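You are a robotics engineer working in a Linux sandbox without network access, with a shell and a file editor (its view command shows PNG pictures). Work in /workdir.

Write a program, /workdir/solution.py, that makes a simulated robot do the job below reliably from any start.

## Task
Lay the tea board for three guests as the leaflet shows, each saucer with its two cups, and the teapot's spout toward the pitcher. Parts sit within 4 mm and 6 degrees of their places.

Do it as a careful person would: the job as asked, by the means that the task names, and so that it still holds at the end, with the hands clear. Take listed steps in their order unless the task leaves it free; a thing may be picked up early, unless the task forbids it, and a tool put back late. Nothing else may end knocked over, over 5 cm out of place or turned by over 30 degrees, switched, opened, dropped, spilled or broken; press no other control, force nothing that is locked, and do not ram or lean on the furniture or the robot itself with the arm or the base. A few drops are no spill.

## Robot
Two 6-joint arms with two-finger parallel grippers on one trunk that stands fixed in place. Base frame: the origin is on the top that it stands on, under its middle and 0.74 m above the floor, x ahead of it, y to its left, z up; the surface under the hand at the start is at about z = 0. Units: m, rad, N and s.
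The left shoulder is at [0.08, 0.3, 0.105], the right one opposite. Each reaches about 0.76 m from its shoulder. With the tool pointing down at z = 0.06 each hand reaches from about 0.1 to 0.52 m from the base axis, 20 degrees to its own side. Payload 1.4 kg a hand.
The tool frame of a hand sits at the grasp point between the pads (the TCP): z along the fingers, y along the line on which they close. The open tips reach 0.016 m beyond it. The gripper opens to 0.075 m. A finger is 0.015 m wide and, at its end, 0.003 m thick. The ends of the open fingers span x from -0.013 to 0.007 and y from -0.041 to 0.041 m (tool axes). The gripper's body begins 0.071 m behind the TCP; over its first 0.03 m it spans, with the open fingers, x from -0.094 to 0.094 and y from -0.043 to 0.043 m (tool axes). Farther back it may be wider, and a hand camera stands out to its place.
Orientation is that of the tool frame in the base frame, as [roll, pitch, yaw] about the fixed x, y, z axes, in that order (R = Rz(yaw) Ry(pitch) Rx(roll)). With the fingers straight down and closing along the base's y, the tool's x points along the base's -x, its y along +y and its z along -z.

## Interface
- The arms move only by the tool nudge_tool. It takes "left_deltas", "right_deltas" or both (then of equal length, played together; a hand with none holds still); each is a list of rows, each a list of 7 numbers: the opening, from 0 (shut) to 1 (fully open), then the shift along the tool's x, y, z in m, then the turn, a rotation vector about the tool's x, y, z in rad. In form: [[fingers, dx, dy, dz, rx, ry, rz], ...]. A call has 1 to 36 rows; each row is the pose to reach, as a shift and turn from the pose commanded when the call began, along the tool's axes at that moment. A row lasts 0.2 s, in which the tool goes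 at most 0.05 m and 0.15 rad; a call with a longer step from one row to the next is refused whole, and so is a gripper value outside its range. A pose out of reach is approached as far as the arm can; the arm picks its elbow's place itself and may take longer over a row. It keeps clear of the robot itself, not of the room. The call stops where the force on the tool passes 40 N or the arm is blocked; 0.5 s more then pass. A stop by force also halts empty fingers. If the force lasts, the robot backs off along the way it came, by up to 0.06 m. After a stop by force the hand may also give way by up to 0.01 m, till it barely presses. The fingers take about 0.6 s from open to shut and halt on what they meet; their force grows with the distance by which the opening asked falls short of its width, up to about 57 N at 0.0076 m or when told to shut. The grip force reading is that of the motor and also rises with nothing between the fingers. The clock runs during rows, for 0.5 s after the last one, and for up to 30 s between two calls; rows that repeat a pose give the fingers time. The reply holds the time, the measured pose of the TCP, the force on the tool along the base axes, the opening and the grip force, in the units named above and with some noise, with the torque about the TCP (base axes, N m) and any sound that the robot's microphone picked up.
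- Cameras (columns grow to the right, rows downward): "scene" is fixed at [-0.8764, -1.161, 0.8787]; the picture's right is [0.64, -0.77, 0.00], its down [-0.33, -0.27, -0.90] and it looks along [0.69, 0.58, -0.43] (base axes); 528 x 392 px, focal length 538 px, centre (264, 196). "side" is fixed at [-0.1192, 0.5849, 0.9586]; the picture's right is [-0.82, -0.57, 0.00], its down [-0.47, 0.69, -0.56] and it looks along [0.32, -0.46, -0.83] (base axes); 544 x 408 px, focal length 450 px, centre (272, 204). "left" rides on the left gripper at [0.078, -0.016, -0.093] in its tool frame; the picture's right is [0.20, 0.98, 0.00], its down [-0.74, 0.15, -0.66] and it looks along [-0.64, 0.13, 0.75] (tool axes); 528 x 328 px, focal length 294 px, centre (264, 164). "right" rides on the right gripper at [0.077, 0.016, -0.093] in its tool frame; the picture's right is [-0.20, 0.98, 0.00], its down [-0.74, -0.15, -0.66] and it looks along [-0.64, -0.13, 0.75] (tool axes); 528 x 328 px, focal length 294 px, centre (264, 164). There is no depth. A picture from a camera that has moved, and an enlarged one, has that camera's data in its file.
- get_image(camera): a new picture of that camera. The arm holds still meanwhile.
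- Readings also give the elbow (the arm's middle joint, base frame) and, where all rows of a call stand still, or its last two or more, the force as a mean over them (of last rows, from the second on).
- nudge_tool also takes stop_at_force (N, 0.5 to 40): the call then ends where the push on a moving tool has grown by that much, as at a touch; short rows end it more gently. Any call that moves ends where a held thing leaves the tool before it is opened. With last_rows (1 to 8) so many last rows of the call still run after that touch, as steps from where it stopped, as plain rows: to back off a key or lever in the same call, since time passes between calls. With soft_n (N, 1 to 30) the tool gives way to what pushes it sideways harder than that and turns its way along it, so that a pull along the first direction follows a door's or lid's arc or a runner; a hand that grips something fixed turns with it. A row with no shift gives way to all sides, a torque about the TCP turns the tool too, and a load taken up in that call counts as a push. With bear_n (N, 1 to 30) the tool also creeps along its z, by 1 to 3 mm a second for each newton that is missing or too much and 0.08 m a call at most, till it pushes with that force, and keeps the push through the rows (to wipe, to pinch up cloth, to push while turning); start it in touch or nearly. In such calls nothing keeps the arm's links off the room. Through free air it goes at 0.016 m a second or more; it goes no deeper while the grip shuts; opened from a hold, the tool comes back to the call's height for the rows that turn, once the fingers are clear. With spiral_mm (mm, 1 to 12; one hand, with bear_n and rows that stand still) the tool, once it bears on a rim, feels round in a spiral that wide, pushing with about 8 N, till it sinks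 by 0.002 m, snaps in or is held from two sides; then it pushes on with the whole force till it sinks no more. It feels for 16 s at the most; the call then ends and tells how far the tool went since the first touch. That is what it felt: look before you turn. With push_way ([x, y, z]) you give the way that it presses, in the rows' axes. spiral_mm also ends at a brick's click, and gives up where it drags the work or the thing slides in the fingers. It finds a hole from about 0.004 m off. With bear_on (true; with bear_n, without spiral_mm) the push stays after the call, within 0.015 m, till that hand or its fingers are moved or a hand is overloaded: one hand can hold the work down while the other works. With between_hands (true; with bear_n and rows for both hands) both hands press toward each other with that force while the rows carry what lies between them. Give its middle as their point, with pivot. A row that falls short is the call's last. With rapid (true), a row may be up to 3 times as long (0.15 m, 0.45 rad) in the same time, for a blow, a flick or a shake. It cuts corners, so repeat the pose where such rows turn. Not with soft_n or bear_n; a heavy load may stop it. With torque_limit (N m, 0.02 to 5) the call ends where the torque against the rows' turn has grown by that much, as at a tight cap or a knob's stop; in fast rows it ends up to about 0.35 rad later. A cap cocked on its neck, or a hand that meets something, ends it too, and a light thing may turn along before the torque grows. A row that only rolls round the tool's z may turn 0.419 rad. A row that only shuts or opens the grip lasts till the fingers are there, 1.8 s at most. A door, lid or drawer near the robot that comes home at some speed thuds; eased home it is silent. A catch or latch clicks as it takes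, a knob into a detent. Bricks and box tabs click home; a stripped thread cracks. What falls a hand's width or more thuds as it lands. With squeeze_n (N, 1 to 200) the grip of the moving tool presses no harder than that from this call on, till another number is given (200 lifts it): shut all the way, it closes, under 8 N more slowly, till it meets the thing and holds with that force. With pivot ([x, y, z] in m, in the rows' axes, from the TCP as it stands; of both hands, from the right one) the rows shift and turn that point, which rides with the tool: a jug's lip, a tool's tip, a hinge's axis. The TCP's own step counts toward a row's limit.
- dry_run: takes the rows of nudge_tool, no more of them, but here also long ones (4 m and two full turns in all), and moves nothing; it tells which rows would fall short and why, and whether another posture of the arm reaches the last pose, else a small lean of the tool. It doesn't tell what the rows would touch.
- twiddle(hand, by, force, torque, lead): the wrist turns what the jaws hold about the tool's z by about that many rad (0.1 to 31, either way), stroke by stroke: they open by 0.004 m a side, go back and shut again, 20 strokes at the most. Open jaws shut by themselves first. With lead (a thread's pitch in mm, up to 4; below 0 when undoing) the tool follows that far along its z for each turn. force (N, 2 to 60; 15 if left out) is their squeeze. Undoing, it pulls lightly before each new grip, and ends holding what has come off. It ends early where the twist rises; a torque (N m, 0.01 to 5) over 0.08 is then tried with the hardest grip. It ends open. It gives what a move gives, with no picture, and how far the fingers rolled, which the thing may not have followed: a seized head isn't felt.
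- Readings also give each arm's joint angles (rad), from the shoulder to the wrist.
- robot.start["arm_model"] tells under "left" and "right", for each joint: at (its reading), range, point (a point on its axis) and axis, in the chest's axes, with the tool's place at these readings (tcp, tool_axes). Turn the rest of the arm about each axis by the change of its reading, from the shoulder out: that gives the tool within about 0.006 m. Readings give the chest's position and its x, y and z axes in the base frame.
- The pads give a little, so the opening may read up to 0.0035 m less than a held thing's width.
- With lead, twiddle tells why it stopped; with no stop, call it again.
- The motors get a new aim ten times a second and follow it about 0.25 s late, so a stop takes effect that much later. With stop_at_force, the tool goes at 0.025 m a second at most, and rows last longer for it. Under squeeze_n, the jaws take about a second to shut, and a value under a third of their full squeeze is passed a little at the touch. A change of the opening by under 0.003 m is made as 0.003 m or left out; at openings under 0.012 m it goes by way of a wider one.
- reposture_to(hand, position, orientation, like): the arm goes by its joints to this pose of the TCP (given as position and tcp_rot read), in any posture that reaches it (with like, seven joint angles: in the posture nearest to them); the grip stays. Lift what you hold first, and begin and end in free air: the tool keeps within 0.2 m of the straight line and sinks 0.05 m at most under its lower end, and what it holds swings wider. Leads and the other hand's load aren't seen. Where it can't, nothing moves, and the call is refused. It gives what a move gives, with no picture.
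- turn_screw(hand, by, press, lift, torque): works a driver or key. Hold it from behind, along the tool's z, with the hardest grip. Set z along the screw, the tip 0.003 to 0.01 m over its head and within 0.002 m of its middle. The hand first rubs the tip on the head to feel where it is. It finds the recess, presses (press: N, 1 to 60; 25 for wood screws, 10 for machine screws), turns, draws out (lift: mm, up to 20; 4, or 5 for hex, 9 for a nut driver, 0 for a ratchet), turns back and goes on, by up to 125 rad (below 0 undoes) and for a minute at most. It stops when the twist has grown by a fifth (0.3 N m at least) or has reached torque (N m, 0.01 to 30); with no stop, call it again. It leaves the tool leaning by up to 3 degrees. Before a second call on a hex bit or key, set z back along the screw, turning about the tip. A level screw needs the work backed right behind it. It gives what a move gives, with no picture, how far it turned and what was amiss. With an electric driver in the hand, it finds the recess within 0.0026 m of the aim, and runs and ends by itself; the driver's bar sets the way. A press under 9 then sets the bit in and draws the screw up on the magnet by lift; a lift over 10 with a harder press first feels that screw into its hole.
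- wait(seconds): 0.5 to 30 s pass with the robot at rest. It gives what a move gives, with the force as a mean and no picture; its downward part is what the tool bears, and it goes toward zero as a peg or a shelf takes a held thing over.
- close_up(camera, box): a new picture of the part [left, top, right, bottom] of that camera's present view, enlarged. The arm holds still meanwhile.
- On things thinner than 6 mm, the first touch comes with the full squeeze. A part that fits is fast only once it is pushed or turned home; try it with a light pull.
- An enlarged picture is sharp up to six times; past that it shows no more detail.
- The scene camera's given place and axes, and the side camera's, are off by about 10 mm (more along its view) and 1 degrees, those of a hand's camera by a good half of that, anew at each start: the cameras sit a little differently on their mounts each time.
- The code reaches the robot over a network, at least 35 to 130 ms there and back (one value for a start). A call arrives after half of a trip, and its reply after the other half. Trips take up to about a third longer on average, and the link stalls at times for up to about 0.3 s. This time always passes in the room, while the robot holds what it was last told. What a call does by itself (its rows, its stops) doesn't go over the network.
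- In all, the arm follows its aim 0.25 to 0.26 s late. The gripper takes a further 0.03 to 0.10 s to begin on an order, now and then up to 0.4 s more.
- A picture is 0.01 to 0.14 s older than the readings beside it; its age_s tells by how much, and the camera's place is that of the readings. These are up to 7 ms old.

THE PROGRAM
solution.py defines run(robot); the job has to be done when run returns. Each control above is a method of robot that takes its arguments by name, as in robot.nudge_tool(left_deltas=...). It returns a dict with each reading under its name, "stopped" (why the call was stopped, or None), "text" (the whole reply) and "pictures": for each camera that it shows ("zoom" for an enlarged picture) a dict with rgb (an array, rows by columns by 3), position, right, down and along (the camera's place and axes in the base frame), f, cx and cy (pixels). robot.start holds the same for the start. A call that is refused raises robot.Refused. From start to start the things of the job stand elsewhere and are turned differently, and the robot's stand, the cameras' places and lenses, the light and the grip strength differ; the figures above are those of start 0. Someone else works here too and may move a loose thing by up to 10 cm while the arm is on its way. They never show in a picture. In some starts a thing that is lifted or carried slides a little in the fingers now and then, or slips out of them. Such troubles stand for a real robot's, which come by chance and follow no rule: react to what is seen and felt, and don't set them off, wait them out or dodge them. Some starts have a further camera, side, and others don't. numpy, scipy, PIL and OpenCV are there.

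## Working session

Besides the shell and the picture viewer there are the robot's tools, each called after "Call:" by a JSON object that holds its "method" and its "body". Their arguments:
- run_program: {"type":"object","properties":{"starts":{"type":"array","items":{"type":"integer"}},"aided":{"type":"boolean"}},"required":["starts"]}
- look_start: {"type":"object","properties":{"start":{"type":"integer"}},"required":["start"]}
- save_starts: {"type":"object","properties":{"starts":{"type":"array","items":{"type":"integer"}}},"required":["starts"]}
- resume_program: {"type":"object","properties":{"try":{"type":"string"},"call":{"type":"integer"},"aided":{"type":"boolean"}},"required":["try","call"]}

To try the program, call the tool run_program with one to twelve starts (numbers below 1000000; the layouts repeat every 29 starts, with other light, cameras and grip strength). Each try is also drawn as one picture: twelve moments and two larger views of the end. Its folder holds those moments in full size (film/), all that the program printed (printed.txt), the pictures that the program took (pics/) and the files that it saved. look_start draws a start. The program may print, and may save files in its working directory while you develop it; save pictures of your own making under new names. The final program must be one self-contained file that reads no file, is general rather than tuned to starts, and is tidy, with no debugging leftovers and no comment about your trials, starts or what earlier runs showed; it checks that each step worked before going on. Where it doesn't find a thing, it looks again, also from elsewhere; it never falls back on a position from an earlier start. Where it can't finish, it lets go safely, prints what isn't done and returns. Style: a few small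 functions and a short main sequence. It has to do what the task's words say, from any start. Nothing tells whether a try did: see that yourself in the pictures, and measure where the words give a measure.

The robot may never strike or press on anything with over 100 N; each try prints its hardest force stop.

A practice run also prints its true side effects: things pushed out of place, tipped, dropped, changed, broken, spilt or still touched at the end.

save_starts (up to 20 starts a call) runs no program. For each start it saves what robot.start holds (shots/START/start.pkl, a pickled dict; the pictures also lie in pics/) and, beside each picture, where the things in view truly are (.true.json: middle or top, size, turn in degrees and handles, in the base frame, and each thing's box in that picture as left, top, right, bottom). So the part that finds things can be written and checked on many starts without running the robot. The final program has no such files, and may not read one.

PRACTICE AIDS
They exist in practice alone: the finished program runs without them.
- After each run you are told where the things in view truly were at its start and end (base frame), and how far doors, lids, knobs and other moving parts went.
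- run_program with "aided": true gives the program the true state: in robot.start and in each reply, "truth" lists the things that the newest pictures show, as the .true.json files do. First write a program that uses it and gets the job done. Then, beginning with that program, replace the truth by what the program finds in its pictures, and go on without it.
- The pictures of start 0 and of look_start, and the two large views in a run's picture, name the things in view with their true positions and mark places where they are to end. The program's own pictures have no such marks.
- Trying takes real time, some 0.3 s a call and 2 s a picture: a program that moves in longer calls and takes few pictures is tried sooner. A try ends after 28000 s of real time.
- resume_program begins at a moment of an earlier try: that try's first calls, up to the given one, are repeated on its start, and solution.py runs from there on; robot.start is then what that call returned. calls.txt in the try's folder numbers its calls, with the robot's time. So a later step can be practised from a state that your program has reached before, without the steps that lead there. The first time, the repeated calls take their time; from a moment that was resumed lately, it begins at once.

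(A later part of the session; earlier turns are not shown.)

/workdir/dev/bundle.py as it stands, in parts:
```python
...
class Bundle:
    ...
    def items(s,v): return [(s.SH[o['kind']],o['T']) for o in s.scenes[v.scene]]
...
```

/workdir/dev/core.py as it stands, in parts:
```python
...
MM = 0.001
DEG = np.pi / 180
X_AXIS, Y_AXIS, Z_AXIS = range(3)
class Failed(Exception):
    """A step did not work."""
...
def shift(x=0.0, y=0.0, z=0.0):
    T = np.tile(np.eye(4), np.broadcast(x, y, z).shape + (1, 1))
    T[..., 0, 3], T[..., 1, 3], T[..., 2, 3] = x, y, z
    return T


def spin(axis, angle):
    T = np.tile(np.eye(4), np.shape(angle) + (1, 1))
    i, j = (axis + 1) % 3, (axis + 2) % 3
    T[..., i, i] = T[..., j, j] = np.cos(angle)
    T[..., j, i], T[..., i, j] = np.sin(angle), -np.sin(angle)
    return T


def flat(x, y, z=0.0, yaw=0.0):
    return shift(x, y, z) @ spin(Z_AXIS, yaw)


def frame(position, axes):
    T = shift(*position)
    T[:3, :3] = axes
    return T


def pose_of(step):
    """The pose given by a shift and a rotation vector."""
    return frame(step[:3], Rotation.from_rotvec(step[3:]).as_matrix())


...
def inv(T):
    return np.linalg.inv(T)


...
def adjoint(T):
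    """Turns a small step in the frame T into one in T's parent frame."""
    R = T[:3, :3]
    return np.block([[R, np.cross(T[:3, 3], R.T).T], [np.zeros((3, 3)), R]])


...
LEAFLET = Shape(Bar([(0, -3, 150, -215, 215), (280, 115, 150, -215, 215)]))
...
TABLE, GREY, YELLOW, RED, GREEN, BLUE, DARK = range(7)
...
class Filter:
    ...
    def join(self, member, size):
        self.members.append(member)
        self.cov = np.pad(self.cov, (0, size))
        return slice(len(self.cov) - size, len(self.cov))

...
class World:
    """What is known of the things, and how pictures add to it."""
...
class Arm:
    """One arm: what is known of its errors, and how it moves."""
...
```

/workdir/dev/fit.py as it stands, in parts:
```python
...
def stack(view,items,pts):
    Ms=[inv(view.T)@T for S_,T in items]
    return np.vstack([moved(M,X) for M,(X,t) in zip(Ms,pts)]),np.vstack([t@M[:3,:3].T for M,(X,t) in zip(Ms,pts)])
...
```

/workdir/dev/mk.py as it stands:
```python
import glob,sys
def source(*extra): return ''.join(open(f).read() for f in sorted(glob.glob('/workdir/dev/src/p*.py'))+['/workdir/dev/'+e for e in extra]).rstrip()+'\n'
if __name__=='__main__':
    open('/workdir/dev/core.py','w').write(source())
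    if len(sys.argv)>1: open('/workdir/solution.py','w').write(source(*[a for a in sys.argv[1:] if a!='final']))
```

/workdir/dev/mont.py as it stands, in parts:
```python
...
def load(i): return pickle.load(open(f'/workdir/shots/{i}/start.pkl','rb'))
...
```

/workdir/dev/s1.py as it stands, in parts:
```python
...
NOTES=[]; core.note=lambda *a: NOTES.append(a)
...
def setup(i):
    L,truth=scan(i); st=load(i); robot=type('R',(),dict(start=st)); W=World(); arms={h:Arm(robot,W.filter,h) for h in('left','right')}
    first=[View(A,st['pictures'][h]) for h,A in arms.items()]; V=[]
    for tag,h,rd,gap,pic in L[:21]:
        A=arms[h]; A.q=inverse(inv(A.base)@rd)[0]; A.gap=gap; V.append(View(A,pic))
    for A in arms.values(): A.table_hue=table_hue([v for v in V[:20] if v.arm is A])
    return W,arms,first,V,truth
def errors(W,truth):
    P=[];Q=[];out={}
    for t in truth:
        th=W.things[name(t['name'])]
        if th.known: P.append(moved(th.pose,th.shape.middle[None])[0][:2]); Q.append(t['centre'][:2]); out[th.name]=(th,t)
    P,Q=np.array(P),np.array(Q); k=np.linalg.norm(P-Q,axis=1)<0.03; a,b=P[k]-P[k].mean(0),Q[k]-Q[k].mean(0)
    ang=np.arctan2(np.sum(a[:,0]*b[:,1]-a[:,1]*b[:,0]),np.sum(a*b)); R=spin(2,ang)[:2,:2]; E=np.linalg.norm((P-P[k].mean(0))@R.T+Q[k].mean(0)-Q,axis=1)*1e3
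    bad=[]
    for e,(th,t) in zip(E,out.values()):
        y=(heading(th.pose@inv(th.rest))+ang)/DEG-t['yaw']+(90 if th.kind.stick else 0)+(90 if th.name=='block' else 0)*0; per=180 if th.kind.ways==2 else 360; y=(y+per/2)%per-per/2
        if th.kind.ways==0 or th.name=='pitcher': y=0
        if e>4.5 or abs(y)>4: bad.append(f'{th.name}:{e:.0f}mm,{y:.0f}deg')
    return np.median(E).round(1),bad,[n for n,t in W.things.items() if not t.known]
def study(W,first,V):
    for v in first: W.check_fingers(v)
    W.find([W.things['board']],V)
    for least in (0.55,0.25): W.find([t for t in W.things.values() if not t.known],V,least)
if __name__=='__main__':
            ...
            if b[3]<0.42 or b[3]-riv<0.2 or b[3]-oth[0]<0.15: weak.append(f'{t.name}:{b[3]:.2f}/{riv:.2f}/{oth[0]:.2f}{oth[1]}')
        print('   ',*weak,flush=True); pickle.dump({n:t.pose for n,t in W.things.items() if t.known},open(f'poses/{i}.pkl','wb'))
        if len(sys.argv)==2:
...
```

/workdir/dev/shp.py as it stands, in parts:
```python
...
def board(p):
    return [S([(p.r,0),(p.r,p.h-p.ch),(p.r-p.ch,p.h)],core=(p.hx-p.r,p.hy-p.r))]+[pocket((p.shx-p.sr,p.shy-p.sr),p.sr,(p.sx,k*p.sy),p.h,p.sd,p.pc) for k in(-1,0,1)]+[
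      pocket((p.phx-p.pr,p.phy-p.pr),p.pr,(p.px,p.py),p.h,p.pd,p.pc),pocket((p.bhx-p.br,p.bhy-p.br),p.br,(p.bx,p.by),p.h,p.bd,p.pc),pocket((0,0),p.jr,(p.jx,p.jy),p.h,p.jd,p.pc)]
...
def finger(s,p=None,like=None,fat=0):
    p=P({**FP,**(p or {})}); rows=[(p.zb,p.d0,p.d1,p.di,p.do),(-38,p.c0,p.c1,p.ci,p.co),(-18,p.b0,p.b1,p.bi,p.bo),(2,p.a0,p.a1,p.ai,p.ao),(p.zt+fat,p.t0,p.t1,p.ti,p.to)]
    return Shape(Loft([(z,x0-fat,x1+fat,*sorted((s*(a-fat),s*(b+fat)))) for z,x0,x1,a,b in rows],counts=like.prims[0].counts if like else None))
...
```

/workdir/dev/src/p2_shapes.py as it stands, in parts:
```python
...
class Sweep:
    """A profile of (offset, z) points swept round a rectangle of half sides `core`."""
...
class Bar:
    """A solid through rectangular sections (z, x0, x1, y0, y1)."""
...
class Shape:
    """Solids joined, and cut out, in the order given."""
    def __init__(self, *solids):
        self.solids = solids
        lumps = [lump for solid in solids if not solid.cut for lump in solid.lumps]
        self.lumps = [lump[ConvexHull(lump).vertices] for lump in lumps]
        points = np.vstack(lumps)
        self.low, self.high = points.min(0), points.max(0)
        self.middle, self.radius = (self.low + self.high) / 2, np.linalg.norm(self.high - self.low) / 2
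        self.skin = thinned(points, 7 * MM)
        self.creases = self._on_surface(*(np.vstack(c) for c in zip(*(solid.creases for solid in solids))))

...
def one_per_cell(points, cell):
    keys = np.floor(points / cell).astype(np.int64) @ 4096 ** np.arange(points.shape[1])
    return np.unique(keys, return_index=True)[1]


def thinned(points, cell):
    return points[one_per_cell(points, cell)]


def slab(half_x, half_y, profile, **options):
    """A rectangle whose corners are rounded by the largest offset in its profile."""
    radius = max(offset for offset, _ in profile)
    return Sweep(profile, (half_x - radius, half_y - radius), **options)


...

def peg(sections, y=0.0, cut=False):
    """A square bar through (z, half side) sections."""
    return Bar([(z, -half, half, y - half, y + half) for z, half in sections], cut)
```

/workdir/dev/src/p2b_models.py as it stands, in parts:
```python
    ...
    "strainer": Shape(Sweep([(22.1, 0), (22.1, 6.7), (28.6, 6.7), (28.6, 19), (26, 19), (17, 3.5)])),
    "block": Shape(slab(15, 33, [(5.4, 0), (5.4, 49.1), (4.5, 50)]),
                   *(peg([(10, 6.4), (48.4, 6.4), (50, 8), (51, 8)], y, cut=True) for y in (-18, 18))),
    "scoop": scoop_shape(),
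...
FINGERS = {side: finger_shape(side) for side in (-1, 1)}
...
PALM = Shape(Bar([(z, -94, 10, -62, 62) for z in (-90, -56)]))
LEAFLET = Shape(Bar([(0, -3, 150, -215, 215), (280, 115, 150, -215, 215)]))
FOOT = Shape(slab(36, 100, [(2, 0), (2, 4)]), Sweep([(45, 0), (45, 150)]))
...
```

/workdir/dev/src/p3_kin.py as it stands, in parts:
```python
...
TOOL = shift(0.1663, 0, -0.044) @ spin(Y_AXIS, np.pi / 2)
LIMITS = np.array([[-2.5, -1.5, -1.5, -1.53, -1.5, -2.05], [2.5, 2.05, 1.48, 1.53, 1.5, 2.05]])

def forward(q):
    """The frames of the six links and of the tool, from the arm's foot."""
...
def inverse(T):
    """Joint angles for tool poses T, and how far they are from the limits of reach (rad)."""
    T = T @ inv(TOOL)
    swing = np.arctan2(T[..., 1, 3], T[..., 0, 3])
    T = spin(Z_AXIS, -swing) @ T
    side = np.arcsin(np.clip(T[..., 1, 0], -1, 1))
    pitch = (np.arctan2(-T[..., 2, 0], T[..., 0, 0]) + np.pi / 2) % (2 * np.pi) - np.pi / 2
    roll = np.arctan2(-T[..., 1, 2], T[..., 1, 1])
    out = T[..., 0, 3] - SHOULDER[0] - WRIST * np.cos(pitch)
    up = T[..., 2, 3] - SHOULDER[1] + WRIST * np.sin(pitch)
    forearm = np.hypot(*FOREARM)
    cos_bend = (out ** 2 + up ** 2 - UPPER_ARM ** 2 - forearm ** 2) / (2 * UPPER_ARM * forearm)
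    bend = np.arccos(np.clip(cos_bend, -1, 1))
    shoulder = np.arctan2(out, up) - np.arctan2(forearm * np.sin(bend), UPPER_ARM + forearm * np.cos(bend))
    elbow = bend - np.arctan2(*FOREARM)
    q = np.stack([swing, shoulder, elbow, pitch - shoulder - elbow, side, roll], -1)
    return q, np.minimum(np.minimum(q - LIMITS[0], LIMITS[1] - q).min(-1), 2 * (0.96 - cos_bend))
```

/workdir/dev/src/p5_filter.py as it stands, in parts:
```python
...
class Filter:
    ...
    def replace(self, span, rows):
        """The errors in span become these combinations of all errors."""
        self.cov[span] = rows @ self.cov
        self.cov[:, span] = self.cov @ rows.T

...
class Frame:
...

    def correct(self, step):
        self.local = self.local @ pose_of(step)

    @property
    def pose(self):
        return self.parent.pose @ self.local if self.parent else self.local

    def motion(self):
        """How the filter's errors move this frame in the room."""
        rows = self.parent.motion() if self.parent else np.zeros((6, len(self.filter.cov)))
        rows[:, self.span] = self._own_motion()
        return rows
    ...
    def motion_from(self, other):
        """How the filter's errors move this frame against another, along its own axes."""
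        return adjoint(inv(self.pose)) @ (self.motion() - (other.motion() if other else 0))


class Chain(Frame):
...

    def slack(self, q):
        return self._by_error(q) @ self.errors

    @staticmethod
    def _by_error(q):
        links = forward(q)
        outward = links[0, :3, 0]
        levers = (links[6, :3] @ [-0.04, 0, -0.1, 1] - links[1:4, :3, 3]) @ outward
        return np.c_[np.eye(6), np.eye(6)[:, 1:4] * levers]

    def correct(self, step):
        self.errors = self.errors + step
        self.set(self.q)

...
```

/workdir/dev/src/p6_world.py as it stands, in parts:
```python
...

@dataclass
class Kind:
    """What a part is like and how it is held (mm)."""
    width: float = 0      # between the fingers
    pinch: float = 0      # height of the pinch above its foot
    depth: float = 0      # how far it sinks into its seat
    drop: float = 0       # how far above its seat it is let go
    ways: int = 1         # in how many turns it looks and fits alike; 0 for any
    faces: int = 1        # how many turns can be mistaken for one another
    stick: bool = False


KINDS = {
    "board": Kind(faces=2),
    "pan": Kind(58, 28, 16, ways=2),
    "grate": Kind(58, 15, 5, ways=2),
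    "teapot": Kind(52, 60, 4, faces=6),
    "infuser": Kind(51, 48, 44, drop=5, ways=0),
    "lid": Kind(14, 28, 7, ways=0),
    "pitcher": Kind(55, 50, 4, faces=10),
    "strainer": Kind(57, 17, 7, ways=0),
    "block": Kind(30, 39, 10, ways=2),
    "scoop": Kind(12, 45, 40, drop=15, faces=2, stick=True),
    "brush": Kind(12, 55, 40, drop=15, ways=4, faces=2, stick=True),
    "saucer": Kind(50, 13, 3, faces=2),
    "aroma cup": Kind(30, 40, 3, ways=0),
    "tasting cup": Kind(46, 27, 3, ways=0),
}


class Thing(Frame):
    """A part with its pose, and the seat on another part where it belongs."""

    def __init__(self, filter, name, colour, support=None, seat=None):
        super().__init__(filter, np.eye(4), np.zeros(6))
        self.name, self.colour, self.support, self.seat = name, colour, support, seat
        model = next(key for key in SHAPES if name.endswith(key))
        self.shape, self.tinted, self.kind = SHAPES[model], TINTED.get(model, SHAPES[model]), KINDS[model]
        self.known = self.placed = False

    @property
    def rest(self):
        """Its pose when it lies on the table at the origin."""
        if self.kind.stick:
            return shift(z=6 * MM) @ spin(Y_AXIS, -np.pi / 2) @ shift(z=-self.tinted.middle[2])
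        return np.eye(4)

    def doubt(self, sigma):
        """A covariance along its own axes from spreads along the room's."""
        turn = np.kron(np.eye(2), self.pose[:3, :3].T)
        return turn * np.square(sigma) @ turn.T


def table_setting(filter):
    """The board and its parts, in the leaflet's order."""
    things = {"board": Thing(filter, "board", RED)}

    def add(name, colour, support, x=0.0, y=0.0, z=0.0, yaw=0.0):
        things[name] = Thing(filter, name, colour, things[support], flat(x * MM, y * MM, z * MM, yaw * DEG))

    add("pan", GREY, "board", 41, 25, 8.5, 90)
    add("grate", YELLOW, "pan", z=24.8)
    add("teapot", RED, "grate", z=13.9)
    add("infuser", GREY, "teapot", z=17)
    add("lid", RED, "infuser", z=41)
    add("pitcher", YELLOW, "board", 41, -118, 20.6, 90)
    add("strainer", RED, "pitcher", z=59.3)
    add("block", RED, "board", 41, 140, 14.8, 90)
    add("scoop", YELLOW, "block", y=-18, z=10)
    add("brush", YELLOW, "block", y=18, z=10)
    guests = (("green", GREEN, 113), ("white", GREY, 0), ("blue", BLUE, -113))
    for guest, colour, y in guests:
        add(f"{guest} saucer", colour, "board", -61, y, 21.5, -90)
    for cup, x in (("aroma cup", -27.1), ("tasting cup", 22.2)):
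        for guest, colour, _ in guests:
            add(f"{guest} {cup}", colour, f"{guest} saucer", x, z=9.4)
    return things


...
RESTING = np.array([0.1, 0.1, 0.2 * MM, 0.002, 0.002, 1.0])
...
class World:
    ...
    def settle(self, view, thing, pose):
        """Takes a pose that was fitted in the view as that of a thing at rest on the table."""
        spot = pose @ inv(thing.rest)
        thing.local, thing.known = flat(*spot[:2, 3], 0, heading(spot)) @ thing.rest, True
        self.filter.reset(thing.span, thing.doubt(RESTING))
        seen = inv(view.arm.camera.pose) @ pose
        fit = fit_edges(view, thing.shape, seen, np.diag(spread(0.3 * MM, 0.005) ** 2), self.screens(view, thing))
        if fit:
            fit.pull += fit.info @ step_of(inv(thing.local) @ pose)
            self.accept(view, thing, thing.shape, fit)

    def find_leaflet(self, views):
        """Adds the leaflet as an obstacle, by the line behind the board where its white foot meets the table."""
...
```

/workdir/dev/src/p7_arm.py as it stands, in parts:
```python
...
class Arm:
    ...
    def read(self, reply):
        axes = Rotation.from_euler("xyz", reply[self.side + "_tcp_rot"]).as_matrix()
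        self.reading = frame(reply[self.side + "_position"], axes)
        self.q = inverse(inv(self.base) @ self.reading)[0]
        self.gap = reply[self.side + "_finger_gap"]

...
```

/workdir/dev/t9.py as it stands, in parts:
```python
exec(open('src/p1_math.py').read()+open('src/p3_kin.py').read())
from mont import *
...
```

View /workdir/dev/a.png

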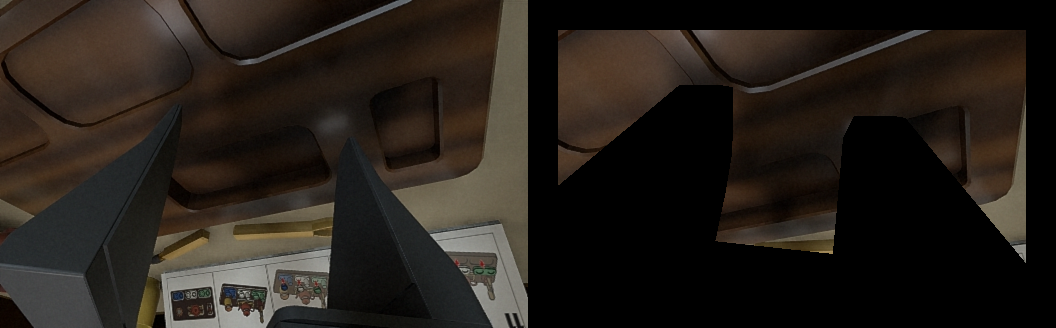

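```bash
cd /workdir/dev
python - <<'E'
p='src/p3_kin.py'; s=open(p).read()
s=s.replace('LIMITS = np.array([[-2.5, -1.5, -1.5,','LIMITS = np.array([[-2.5, -1.5, -1.08,')
s=s.replace('"""Joint angles for tool poses T, and how far they are from the limits of reach (rad)."""','"""Joint angles for tool poses T; out of reach, the arm is stretched toward them."""')
s=s.replace('''    q = np.stack([swing, shoulder, elbow, pitch - shoulder - elbow, side, roll], -1)
    return q, np.minimum(np.minimum(q - LIMITS[0], LIMITS[1] - q).min(-1), 2 * (0.96 - cos_bend))
''','''    return np.stack([swing, shoulder, elbow, pitch - shoulder - elbow, side, roll], -1)


def leeway(q):
    """How far the joints are from their limits."""
    return np.minimum(q - LIMITS[0], LIMITS[1] - q).min(-1)
''')
open(p,'w').write(s)
p='src/p5_filter.py'; s=open(p).read()
a=s.index('    def slack('); b=s.index('    def correct(self, step):\n        self.errors')
s=s[:a]+'''    def slack(self, q):
        return self._by_error(q) @ self.errors

    @staticmethod
    def _by_error(q):
        links = forward(q)
        weight = links[..., 6:, :3, :] @ [-0.04, 0, -0.1, 1]
        levers = np.sum((weight - links[..., 1:4, :3, 3]) * links[..., :1, :3, 0], -1)[..., None, :]
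        return np.concatenate([np.eye(6) + 0 * levers[..., :1], np.eye(6)[:, 1:4] * levers], -1)

'''+s[b:]
s=s.replace('''    def correct(self, step):
        self.local = self.local @ pose_of(step)
''','''    def correct(self, step):
        self.local = self.local @ pose_of(step)

    def loosen(self, cov):
        self.filter.cov[self.span, self.span] += cov

    def rehang(self, parent, turn=np.eye(4)):
        """Fixes the frame, where it is, to another parent; turn redefines its own axes."""
        self.filter.replace(self.span, adjoint(inv(turn)) @ self.motion_from(parent))
        self.local, self.parent = (inv(parent.pose) if parent else np.eye(4)) @ self.pose @ turn, parent
''')
open(p,'w').write(s)
p='src/p2_shapes.py'; s=open(p).read()
s=s.replace('''        points = np.vstack(lumps)
''','''        self.clouds = [np.vstack([thinned(lump, 3 * MM), hull]) for lump, hull in zip(lumps, self.lumps)]
        points = np.vstack(lumps)
''')
s=s.replace('''def slab(''','''def crust(low, high, step=14):
    """Points all over the faces of a box."""
    sides = [np.linspace(a, b, int((b - a) / step) + 2) for a, b in zip(low, high)]
    points = np.stack(np.meshgrid(*sides), -1).reshape(-1, 3)
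    return points[((points == low) | (points == high)).any(1)] * MM


def slab(''')
s=s.replace("def peg(sections, y=0.0, cut=False):","def peg(sections, x=0.0, cut=False):").replace("Bar([(z, -half, half, y - half, y + half) for","Bar([(z, x - half, x + half, -half, half) for")
open(p,'w').write(s)
p='src/p2b_models.py'; s=open(p).read()
s=s.replace("Shape(slab(15, 33,","Shape(slab(33, 15,").replace("(51, 8)], y, cut=True) for y in (-18, 18)","(51, 8)], x, cut=True) for x in (-18, 18)")
s=s.replace("LEAFLET = ","HAND_BODY = np.vstack([crust((-94, -50, -95), (8, 50, -58)), crust((-80, -35, -205), (-8, 35, -95), 20),\n                       crust((-8, -25, -150), (80, 25, -115), 20)])\nCAMERA_BODY = crust((-21, -21, -25), (21, 21, 2))\nLEAFLET = ")
s=s.rstrip()+"\nIDLE_ARM = Shape(Sweep([(60, 0), (60, 450)]))\n\n\n"
open(p,'w').write(s)
p='src/p6_world.py'; s=open(p).read()
a=s.index('@dataclass\nclass Kind'); b=s.index('class Thing(')
s=s[:a]+'''@dataclass
class Kind:
    """What a part is like and how it is held (mm)."""
    width: float = 0      # between the fingers
    pinch: float = 0      # height of the pinch above its foot
    depth: float = 0      # how far it sinks into its seat
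    drop: float = 0       # how far above its seat it is let go
    sides: int = 24       # from how many sides it can be taken
    ways: int = 1         # in how many turns it looks and fits alike; 0 for any
    faces: int = 1        # how many turns can be mistaken for one another
    stick: bool = False

    @cached_property
    def grips(self):
        """The hand's poses on it, in rows that differ only by a turn that leaves it alike."""
        turns, tilts = np.linspace(0, 2 * np.pi, self.sides, endpoint=False), np.arange(-40, 81, 5) * DEG
        grips = flat(0, 0, self.pinch * MM, turns[:, None]) @ spin(Y_AXIS, np.pi - tilts)
        return (grips @ shift(z=(-12 if self.stick else -9) * MM)).reshape(self.ways or self.sides, -1, 4, 4)

    @property
    def open_gap(self):
        return min((self.width + 16) * MM, FULL_GAP)


FULL_GAP = 0.075
KINDS = {
    "board": Kind(faces=2),
    "pan": Kind(58, 28, 16, sides=2, ways=2),
    "grate": Kind(58, 15, 5, sides=2, ways=2),
    "teapot": Kind(52, 60, 4, faces=6),
    "infuser": Kind(51, 48, 44, drop=5, ways=0),
    "lid": Kind(14, 28, 7, ways=0),
    "pitcher": Kind(55, 50, 4, faces=10),
    "strainer": Kind(57, 17, 7, ways=0),
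    "block": Kind(30, 39, 10, sides=2, ways=2),
    "scoop": Kind(12, 50, 40, drop=15, sides=2, faces=2, stick=True),
    "brush": Kind(12, 55, 40, drop=15, sides=4, ways=4, faces=2, stick=True),
    "saucer": Kind(50, 13, 3, sides=2, faces=2),
    "aroma cup": Kind(30, 40, 3, ways=0),
    "tasting cup": Kind(46, 27, 3, ways=0),
}


'''+s[b:]
s=s.replace('''    add("block", RED, "board", 41, 140, 14.8, 90)
    add("scoop", YELLOW, "block", y=-18, z=10)
    add("brush", YELLOW, "block", y=18, z=10)''','''    add("block", RED, "board", 41, 140, 14.8)
    add("scoop", YELLOW, "block", 18, z=10, yaw=180)
    add("brush", YELLOW, "block", -18, z=10)''')
s=s.replace('add("pan", GREY, "board", 41, 25, 8.5, 90)','add("pan", GREY, "board", 41, 25, 8.5, -90)')
s=s.replace('''    def doubt(self, sigma):''','''    @property
    def target(self):
        return self.support.pose @ self.seat

    def doubt(self, sigma):''')
s=s.replace("thing.doubt(RESTING))","thing.doubt(RESTING * np.r_[[1] * 5, thing.kind.ways > 0]))")
open(p,'w').write(s)
p='src/p7_arm.py'; s=open(p).read()
s=s.replace("inverse(inv(self.base) @ self.reading)[0]","inverse(inv(self.base) @ self.reading)")
s=s.rstrip()+'''

    def joints(self, hands):
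        """The readings at which the hand truly has these poses."""
        q = inverse(inv(self.foot.pose) @ hands @ inv(self.hand.local))
        return q - self.chain.slack(q - self.chain.slack(q))

    def links(self, q):
        """Where the links and the hand truly are at these readings."""
        return self.foot.pose @ forward(q + self.chain.slack(q))

    def body(self, gap):
        """Points all over the hand, in its frame."""
        fingers = [thinned(finger.lumps[0], 3 * MM) + [0, side * gap / 2, 0] for side, finger in FINGERS.items()]
        fingers += [finger.skin + [0, side * gap / 2, 0] for side, finger in FINGERS.items()]
        return np.vstack([*fingers, HAND_BODY, moved(self.camera.local, CAMERA_BODY)])


'''
open(p,'w').write(s)
s=open('s1.py').read().replace("inverse(inv(A.base)@rd)[0]","inverse(inv(A.base)@rd)").replace("(90 if th.name=='block' else 0)*0","(90 if th.name=='block' else 0)")
s=s.replace("    for least in","    W.find_leaflet(V)\n    for least in").replace("pickle.dump({n:t.pose for n,t in W.things.items() if t.known},","pickle.dump({**{n:t.pose for n,t in W.things.items() if t.known},'leaflet':W.fixtures[-1][1],**{h:(A.foot.local,A.chain.errors,A.camera.local) for h,A in arms.items()}},")
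open('s1.py','w').write(s)
E
cat > src/p8_plan.py <<'E'
# ---------------------------------------------------------------- planning

class Relief:
    """The obstacles' heights over the table, widened by each of several margins."""
    CELL, CORNER, SIZE = 2.5 * MM, np.array([-0.4, -1.1]), np.array([560, 880])
    MARGINS = np.array([1, 2, 3, 4, 6, 8])

    def __init__(self, solids):
        layers = []
        for cloud in (moved(pose, cloud) for shape, pose in solids for cloud in shape.clouds):
            cells = np.round((cloud[:, :2] - self.CORNER) / self.CELL * 16).astype(np.int32)
            levels = np.linspace(cloud[:, 2].min(), cloud[:, 2].max(), int(np.ptp(cloud[:, 2]) / (3 * MM)) + 2)
            layers += [(top, cv2.convexHull(cells[cloud[:, 2] >= level])) for level, top in zip(levels, levels[1:])]
        self.heights = np.zeros(self.SIZE[::-1], np.float32)
        for top, outline in sorted(layers, key=lambda layer: layer[0]):
            cv2.fillConvexPoly(self.heights, outline, top, shift=4)
        discs = (np.hypot(*np.mgrid[-r:r + 1, -r:r + 1]) <= r + 0.3 for r in self.MARGINS)
        self.widened = np.dstack([cv2.dilate(self.heights, disc.astype(np.uint8)) for disc in discs])

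    def cells(self, points):
        cells = np.clip(((points[..., :2] - self.CORNER) / self.CELL + 0.5).astype(int), 0, self.SIZE - 1)
        return cells[..., 1], cells[..., 0]

    def room(self, clouds, below):
        """How far each cloud of points is to the side of whatever comes within `below` of its height."""
        clear = (clouds[..., 2:] - below > self.widened[self.cells(clouds)]).all(-2)
        return (clear * self.MARGINS).max(-1) * self.CELL

    def bare(self, points):
        """How much bare table there is round each point."""
        return cv2.distanceTransform((self.heights == 0).astype(np.uint8), cv2.DIST_L2, 5)[self.cells(points)] * self.CELL


def standoff(hand, share=1.0):
    """Where the open hand waits and looks before it comes to a pose, and where it goes from there."""
    return shift(z=0.02 * share) @ hand @ shift(z=-0.04 * share)


def effort(arm, hands, kind, lift, relief):
    """How awkward each of the hand's poses is, with its ways in and out; infinite where it can't be had."""
    ways = np.stack([hands, shift(z=lift) @ hands, standoff(hands, 0.4), standoff(hands)])
    slack = leeway(arm.joints(ways)).min(0)
    fit, cost, body = slack > 0.02, np.full(slack.shape, np.inf), arm.body(kind.open_gap)
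    room = [relief.room(moved(way[[0, 2, 3]], body), 1.2 * MM).min() for way in np.swapaxes(ways[:, fit], 0, 1)]
    lean = np.arccos(-hands[fit][:, 2, 2].clip(-1, 1))
    with np.errstate(divide="ignore"):
        cost[fit] = 0.025 / slack[fit] + 2.5 * MM / np.array(room) + 0.4 * lean ** 2
    return cost


@dataclass
class Move:
    """An arm takes a thing by `grip` and sets it down with `last_grip`: on its seat, or else at `spot`."""
    cost: float
    arm: Arm
    grip: np.ndarray
    last_grip: np.ndarray
    spot: np.ndarray = None


def best_move(arm, grips, first, last, spot=None):
    """The easiest move, from the efforts of the grips at both of its ends."""
    costs = first.min(0) + last.min(0)
    k = costs.argmin()
    return Move(costs[k], arm, grips[first[:, k].argmin(), k], grips[last[:, k].argmin(), k], spot)


def free_spots(world, thing, relief):
    """Poses in which the thing can be set down on bare table, near the board."""
    x, y = np.mgrid[0.14:0.6:0.02, -0.5:0.5:0.02].reshape(2, -1)
    points = np.c_[x, y + world.things["board"].pose[1, 3]]
    bare = relief.bare(points)
    points = points[np.argsort(-bare)[:np.sum(bare > thing.shape.radius + 0.005)]]
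    points = points[np.sort(one_per_cell(points, 0.08))][:16]
    yaws = np.arange(18 if thing.kind.ways else 1) * 20 * DEG
    return (flat(points[:, :1], points[:, 1:], 0, yaws) @ thing.rest).reshape(-1, 4, 4)


def plan_move(world, arms, thing):
    """The move that takes the thing to its seat or, failing that, to a spot from where one does."""
    kind, others = thing.kind, world.solids(but=thing)
    grips, relief, around = kind.grips, Relief(others), Relief(others + [(thing.shape, thing.pose)])
    here = {arm: effort(arm, thing.pose @ grips, kind, thing.way_up, around) for arm in arms}
    there = {arm: effort(arm, shift(z=kind.drop * MM) @ thing.target @ grips, kind,
                         (kind.depth - kind.drop + 12) * MM, relief) for arm in arms}
    moves = [best_move(arm, grips, here[arm], there[arm]) for arm in arms]
    if min(move.cost for move in moves) > 2.5:
        spots = free_spots(world, thing, relief)

        def legs(ends):
            options = []
            for arm in arms:
                some = np.argsort(ends[arm].min(0))[:min(8, np.isfinite(ends[arm].min(0)).sum())]
                if len(some):
                    costs = effort(arm, spots[:, None, None] @ grips[:, some], kind, 0.02, relief)
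                    options.append([best_move(arm, grips[:, some], ends[arm][:, some], cost, spot)
                                    for cost, spot in zip(costs, spots)])
            return [min(choice, key=lambda move: move.cost) for choice in zip(*options)]

        for first, second in zip(legs(here), legs(there)):
            first.cost = max(first.cost, second.cost) + 0.2 * min(first.cost, second.cost) + 0.8
            moves.append(first)
    note("plan", thing, here, there, moves)
    move = min(moves, key=lambda move: move.cost)
    if move.cost == np.inf:
        raise Failed("no hand can take it to its place")
    return move


E
python - <<'E'
p='/workdir/dev/src/p6_world.py'; s=open(p).read()
s=s.replace('''    def doubt(self, sigma):''','''    @property
    def way_up(self):
        """How far it has to rise to be clear of what it stands on or in."""
        on_seat = np.linalg.norm((self.pose - self.target)[:3, 3]) < 0.02
        return 0.015 + on_seat * self.kind.depth * MM

    def doubt(self, sigma):''')
open(p,'w').write(s)
E
python mk.py; export OMP_NUM_THREADS=1 OPENBLAS_NUM_THREADS=1; (python s1.py $(seq 0 14) > o1.txt 2>&1 &  python s1.py $(seq 15 28) > o2.txt 2>&1; wait); cat o1.txt o2.txt | sed 's/fingers.*//' | paste - - 
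```

```text
0 31 s 1.0 [] [] 	   
1 28 s 1.4 [] [] 	    pitcher:0.40/0.00/0.00
2 28 s 0.5 [] [] 	   
3 29 s 1.4 [] [] 	    strainer:0.56/0.52/0.00
4 28 s 1.4 [] [] 	   
5 28 s 0.8 [] [] 	    strainer:0.40/0.00/0.00
6 33 s 1.4 [] [] 	   
7 30 s 0.9 [] [] 	   
8 29 s 1.6 ['green aroma cup:5mm,0deg'] [] 	   
9 29 s 1.0 [] [] 	   
10 26 s 0.9 [] [] 	   
11 26 s 0.8 [] ['pitcher'] 	   
12 28 s 0.9 [] [] 	   
13 29 s 1.1 [] [] 	   
14 27 s 0.8 [] [] 	   
15 29 s 0.9 [] [] 	   
16 28 s 1.1 [] [] 	    white aroma cup:0.47/0.37/0.00
17 28 s 1.4 [] [] 	   
18 31 s 0.8 [] [] 	   
19 28 s 1.0 [] [] 	   
20 30 s 1.5 [] [] 	    strainer:0.38/0.00/0.00
21 27 s 0.9 ['pitcher:6mm,0deg'] [] 	    strainer:0.37/0.00/0.00
22 27 s 1.1 [] [] 	   
23 29 s 1.3 [] [] 	   
24 29 s 1.2 [] [] 	   
25 29 s 1.2 ['pitcher:5mm,0deg'] [] 	    board:0.81/0.78/0.00
26 27 s 0.7 [] [] 	   
27 30 s 1.4 [] [] 	   
28 28 s 1.3 [] [] 	   
```

```bash
cd /workdir/dev; cat > s9.py <<'E'
from s1 import *
def world(i):
    P=pickle.load(open(f'poses/{i}.pkl','rb')); robot=type('R',(),dict(start=load(i))); W=World(); arms=[Arm(robot,W.filter,h) for h in('left','right')]
    for A in arms: A.foot.local,A.chain.errors,A.camera.local=P[A.side]
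    for n,t in W.things.items():
        if n in P: t.local,t.known=P[n],True
    W.fixtures.append((LEAFLET,P['leaflet'])); return W,arms
def tilt(G): return round(np.arctan2(-G[2,0]*-1,-G[2,2])/DEG)
if __name__=='__main__':
  for i in map(int,sys.argv[1:]):
    W,arms=world(i); t0=time.time(); out=[]
    for t in list(W.things.values())[1:]:
        for k in range(3):
            if not t.known: break
            NOTES.clear()
            try: m=plan_move(W,arms,t)
            except Failed:
                n=NOTES[-1]; r=min(np.linalg.norm((t.pose-A.base)[:2,3]) for A in arms)
                out.append(f'!{t.name}(here {min(c.min() for c in n[2].values()):.1f} there {min(c.min() for c in n[3].values()):.1f} r={r:.2f})'); break
            if m.spot is not None or m.cost>1.8 or len(sys.argv)==2: out.append(f"{t.name}{'>' if m.spot is not None else ':'}{m.arm.side[0]}{m.cost:.1f}/{tilt(m.grip)}")
            if m.spot is None: break
            t.local=m.spot
        t.local,t.known=t.target,True
    print(i,round(time.time()-t0),'s',' '.join(out),flush=True)
E
export OMP_NUM_THREADS=1 OPENBLAS_NUM_THREADS=1; python s9.py 0; (python s9.py $(seq 0 14) > o1.txt 2>&1 &  python s9.py $(seq 15 28) > o2.txt 2>&1; wait); cat o1.txt o2.txt
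```

```text
0 5 s pan:l0.9/-20 grate:r1.0/-25 teapot:r0.9/-25 infuser:r1.0/-30 lid:r0.9/-25 pitcher>r2.1/-40 pitcher:r1.0/-25 strainer:r0.9/-20 block:r1.8/-45 !scoop(here inf there 0.3 r=0.54) !brush(here inf there 0.3 r=0.51) green saucer:l0.9/0 white saucer:l1.3/0 blue saucer:l0.8/-20 green aroma cup:l0.8/-15 white aroma cup:l1.0/-35 blue aroma cup:l0.9/-20 green tasting cup:l0.9/-30 white tasting cup:l0.8/-15 blue tasting cup:l0.9/-25
0 5 s pitcher>r2.1/-40 block:r1.8/-45 !scoop(here inf there 0.3 r=0.54) !brush(here inf there 0.3 r=0.51)
1 4 s !scoop(here inf there 0.3 r=0.51) white saucer>r2.2/-5
2 4 s block>r1.7/-5 !brush(here inf there 0.3 r=0.54)
3 5 s grate>r1.7/-15 block>l2.0/15 !scoop(here inf there 0.2 r=0.45) !brush(here inf there 0.3 r=0.44) !white saucer(here inf there 0.2 r=0.46)
4 4 s block>r1.7/-10 !scoop(here inf there 0.3 r=0.46) !brush(here inf there 0.3 r=0.45) !blue aroma cup(here inf there 0.2 r=0.72)
5 4 s !block(here 0.6 there 0.2 r=0.26) !scoop(here 0.6 there 0.2 r=0.48) !brush(here 1.5 there 0.3 r=0.51) !white saucer(here inf there 0.3 r=0.62)
6 4 s !pitcher(here inf there 0.2 r=0.68) !scoop(here inf there 0.3 r=0.49) brush:r1.9/-65
7 4 s !strainer(here inf there 0.2 r=0.63) !scoop(here inf there 0.3 r=0.50) !brush(here inf there 0.3 r=0.46)
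8 5 s !scoop(here 0.8 there 0.3 r=0.48) brush>r1.9/-80 !green saucer(here 0.7 there 0.2 r=0.31) !white saucer(here 0.6 there 0.2 r=0.17) !blue saucer(here 0.6 there 0.3 r=0.41)
9 4 s !scoop(here inf there 0.2 r=0.51) !brush(here inf there 0.3 r=0.48)
10 5 s pitcher>l1.8/-25 block>r1.7/-5 !scoop(here inf there 0.3 r=0.47) !brush(here inf there 0.3 r=0.47) !green saucer(here inf there 0.3 r=0.66)
11 4 s !scoop(here inf there 0.3 r=0.51) !brush(here inf there 0.3 r=0.44)
12 4 s !scoop(here 1.2 there 0.2 r=0.39) !white saucer(here 0.6 there 0.2 r=0.35)
13 4 s block>r1.8/-20 !scoop(here inf there 0.2 r=0.50) !brush(here inf there 0.3 r=0.49) blue saucer:l1.9/25
14 3 s !scoop(here inf there 0.3 r=0.53)
15 5 s !block(here inf there 0.2 r=0.50) !scoop(here inf there 0.2 r=0.48) !brush(here inf there 0.3 r=0.51) blue saucer>l1.7/0
16 5 s block>r2.6/25 !brush(here inf there 0.3 r=0.52) white saucer>l1.7/-5
17 4 s !scoop(here inf there 0.3 r=0.45) brush:r1.8/-70
18 6 s grate>r1.7/0 pitcher>r2.0/-40 block:r2.1/-55 brush>r2.0/-80 brush:r1.9/-65 !white saucer(here 0.6 there 0.3 r=0.36) !blue saucer(here 0.6 there 0.2 r=0.18)
19 5 s teapot>r1.7/-15 !brush(here 1.2 there 0.3 r=0.55) white saucer>l2.1/-5
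20 4 s !scoop(here inf there 0.2 r=0.49) !brush(here inf there 0.3 r=0.49) !blue saucer(here inf there 0.2 r=0.57)
21 4 s !brush(here inf there 0.3 r=0.47) !white saucer(here inf there 0.2 r=0.59)
22 4 s pitcher>r1.8/-30 !strainer(here inf there 0.2 r=0.66) !scoop(here inf there 0.3 r=0.47) !brush(here inf there 0.3 r=0.48)
23 5 s pan>r1.6/-10 !scoop(here inf there 0.2 r=0.48) !brush(here inf there 0.3 r=0.52) white tasting cup>l2.2/-50
24 4 s !scoop(here inf there 0.2 r=0.50) !brush(here inf there 0.3 r=0.46)
25 4 s !scoop(here inf there 0.3 r=0.54) !white saucer(here 0.6 there 0.2 r=0.29)
26 4 s block>r1.8/0 !scoop(here 0.6 there 0.2 r=0.50) !brush(here inf there 0.3 r=0.51)
27 5 s pitcher>r1.8/-25 block>r1.9/-5 scoop:l1.9/-65 !white saucer(here inf there 0.2 r=0.51) !blue saucer(here 0.6 there 0.2 r=0.32)
28 4 s teapot>r1.7/-10 !brush(here inf there 0.3 r=0.54)
```

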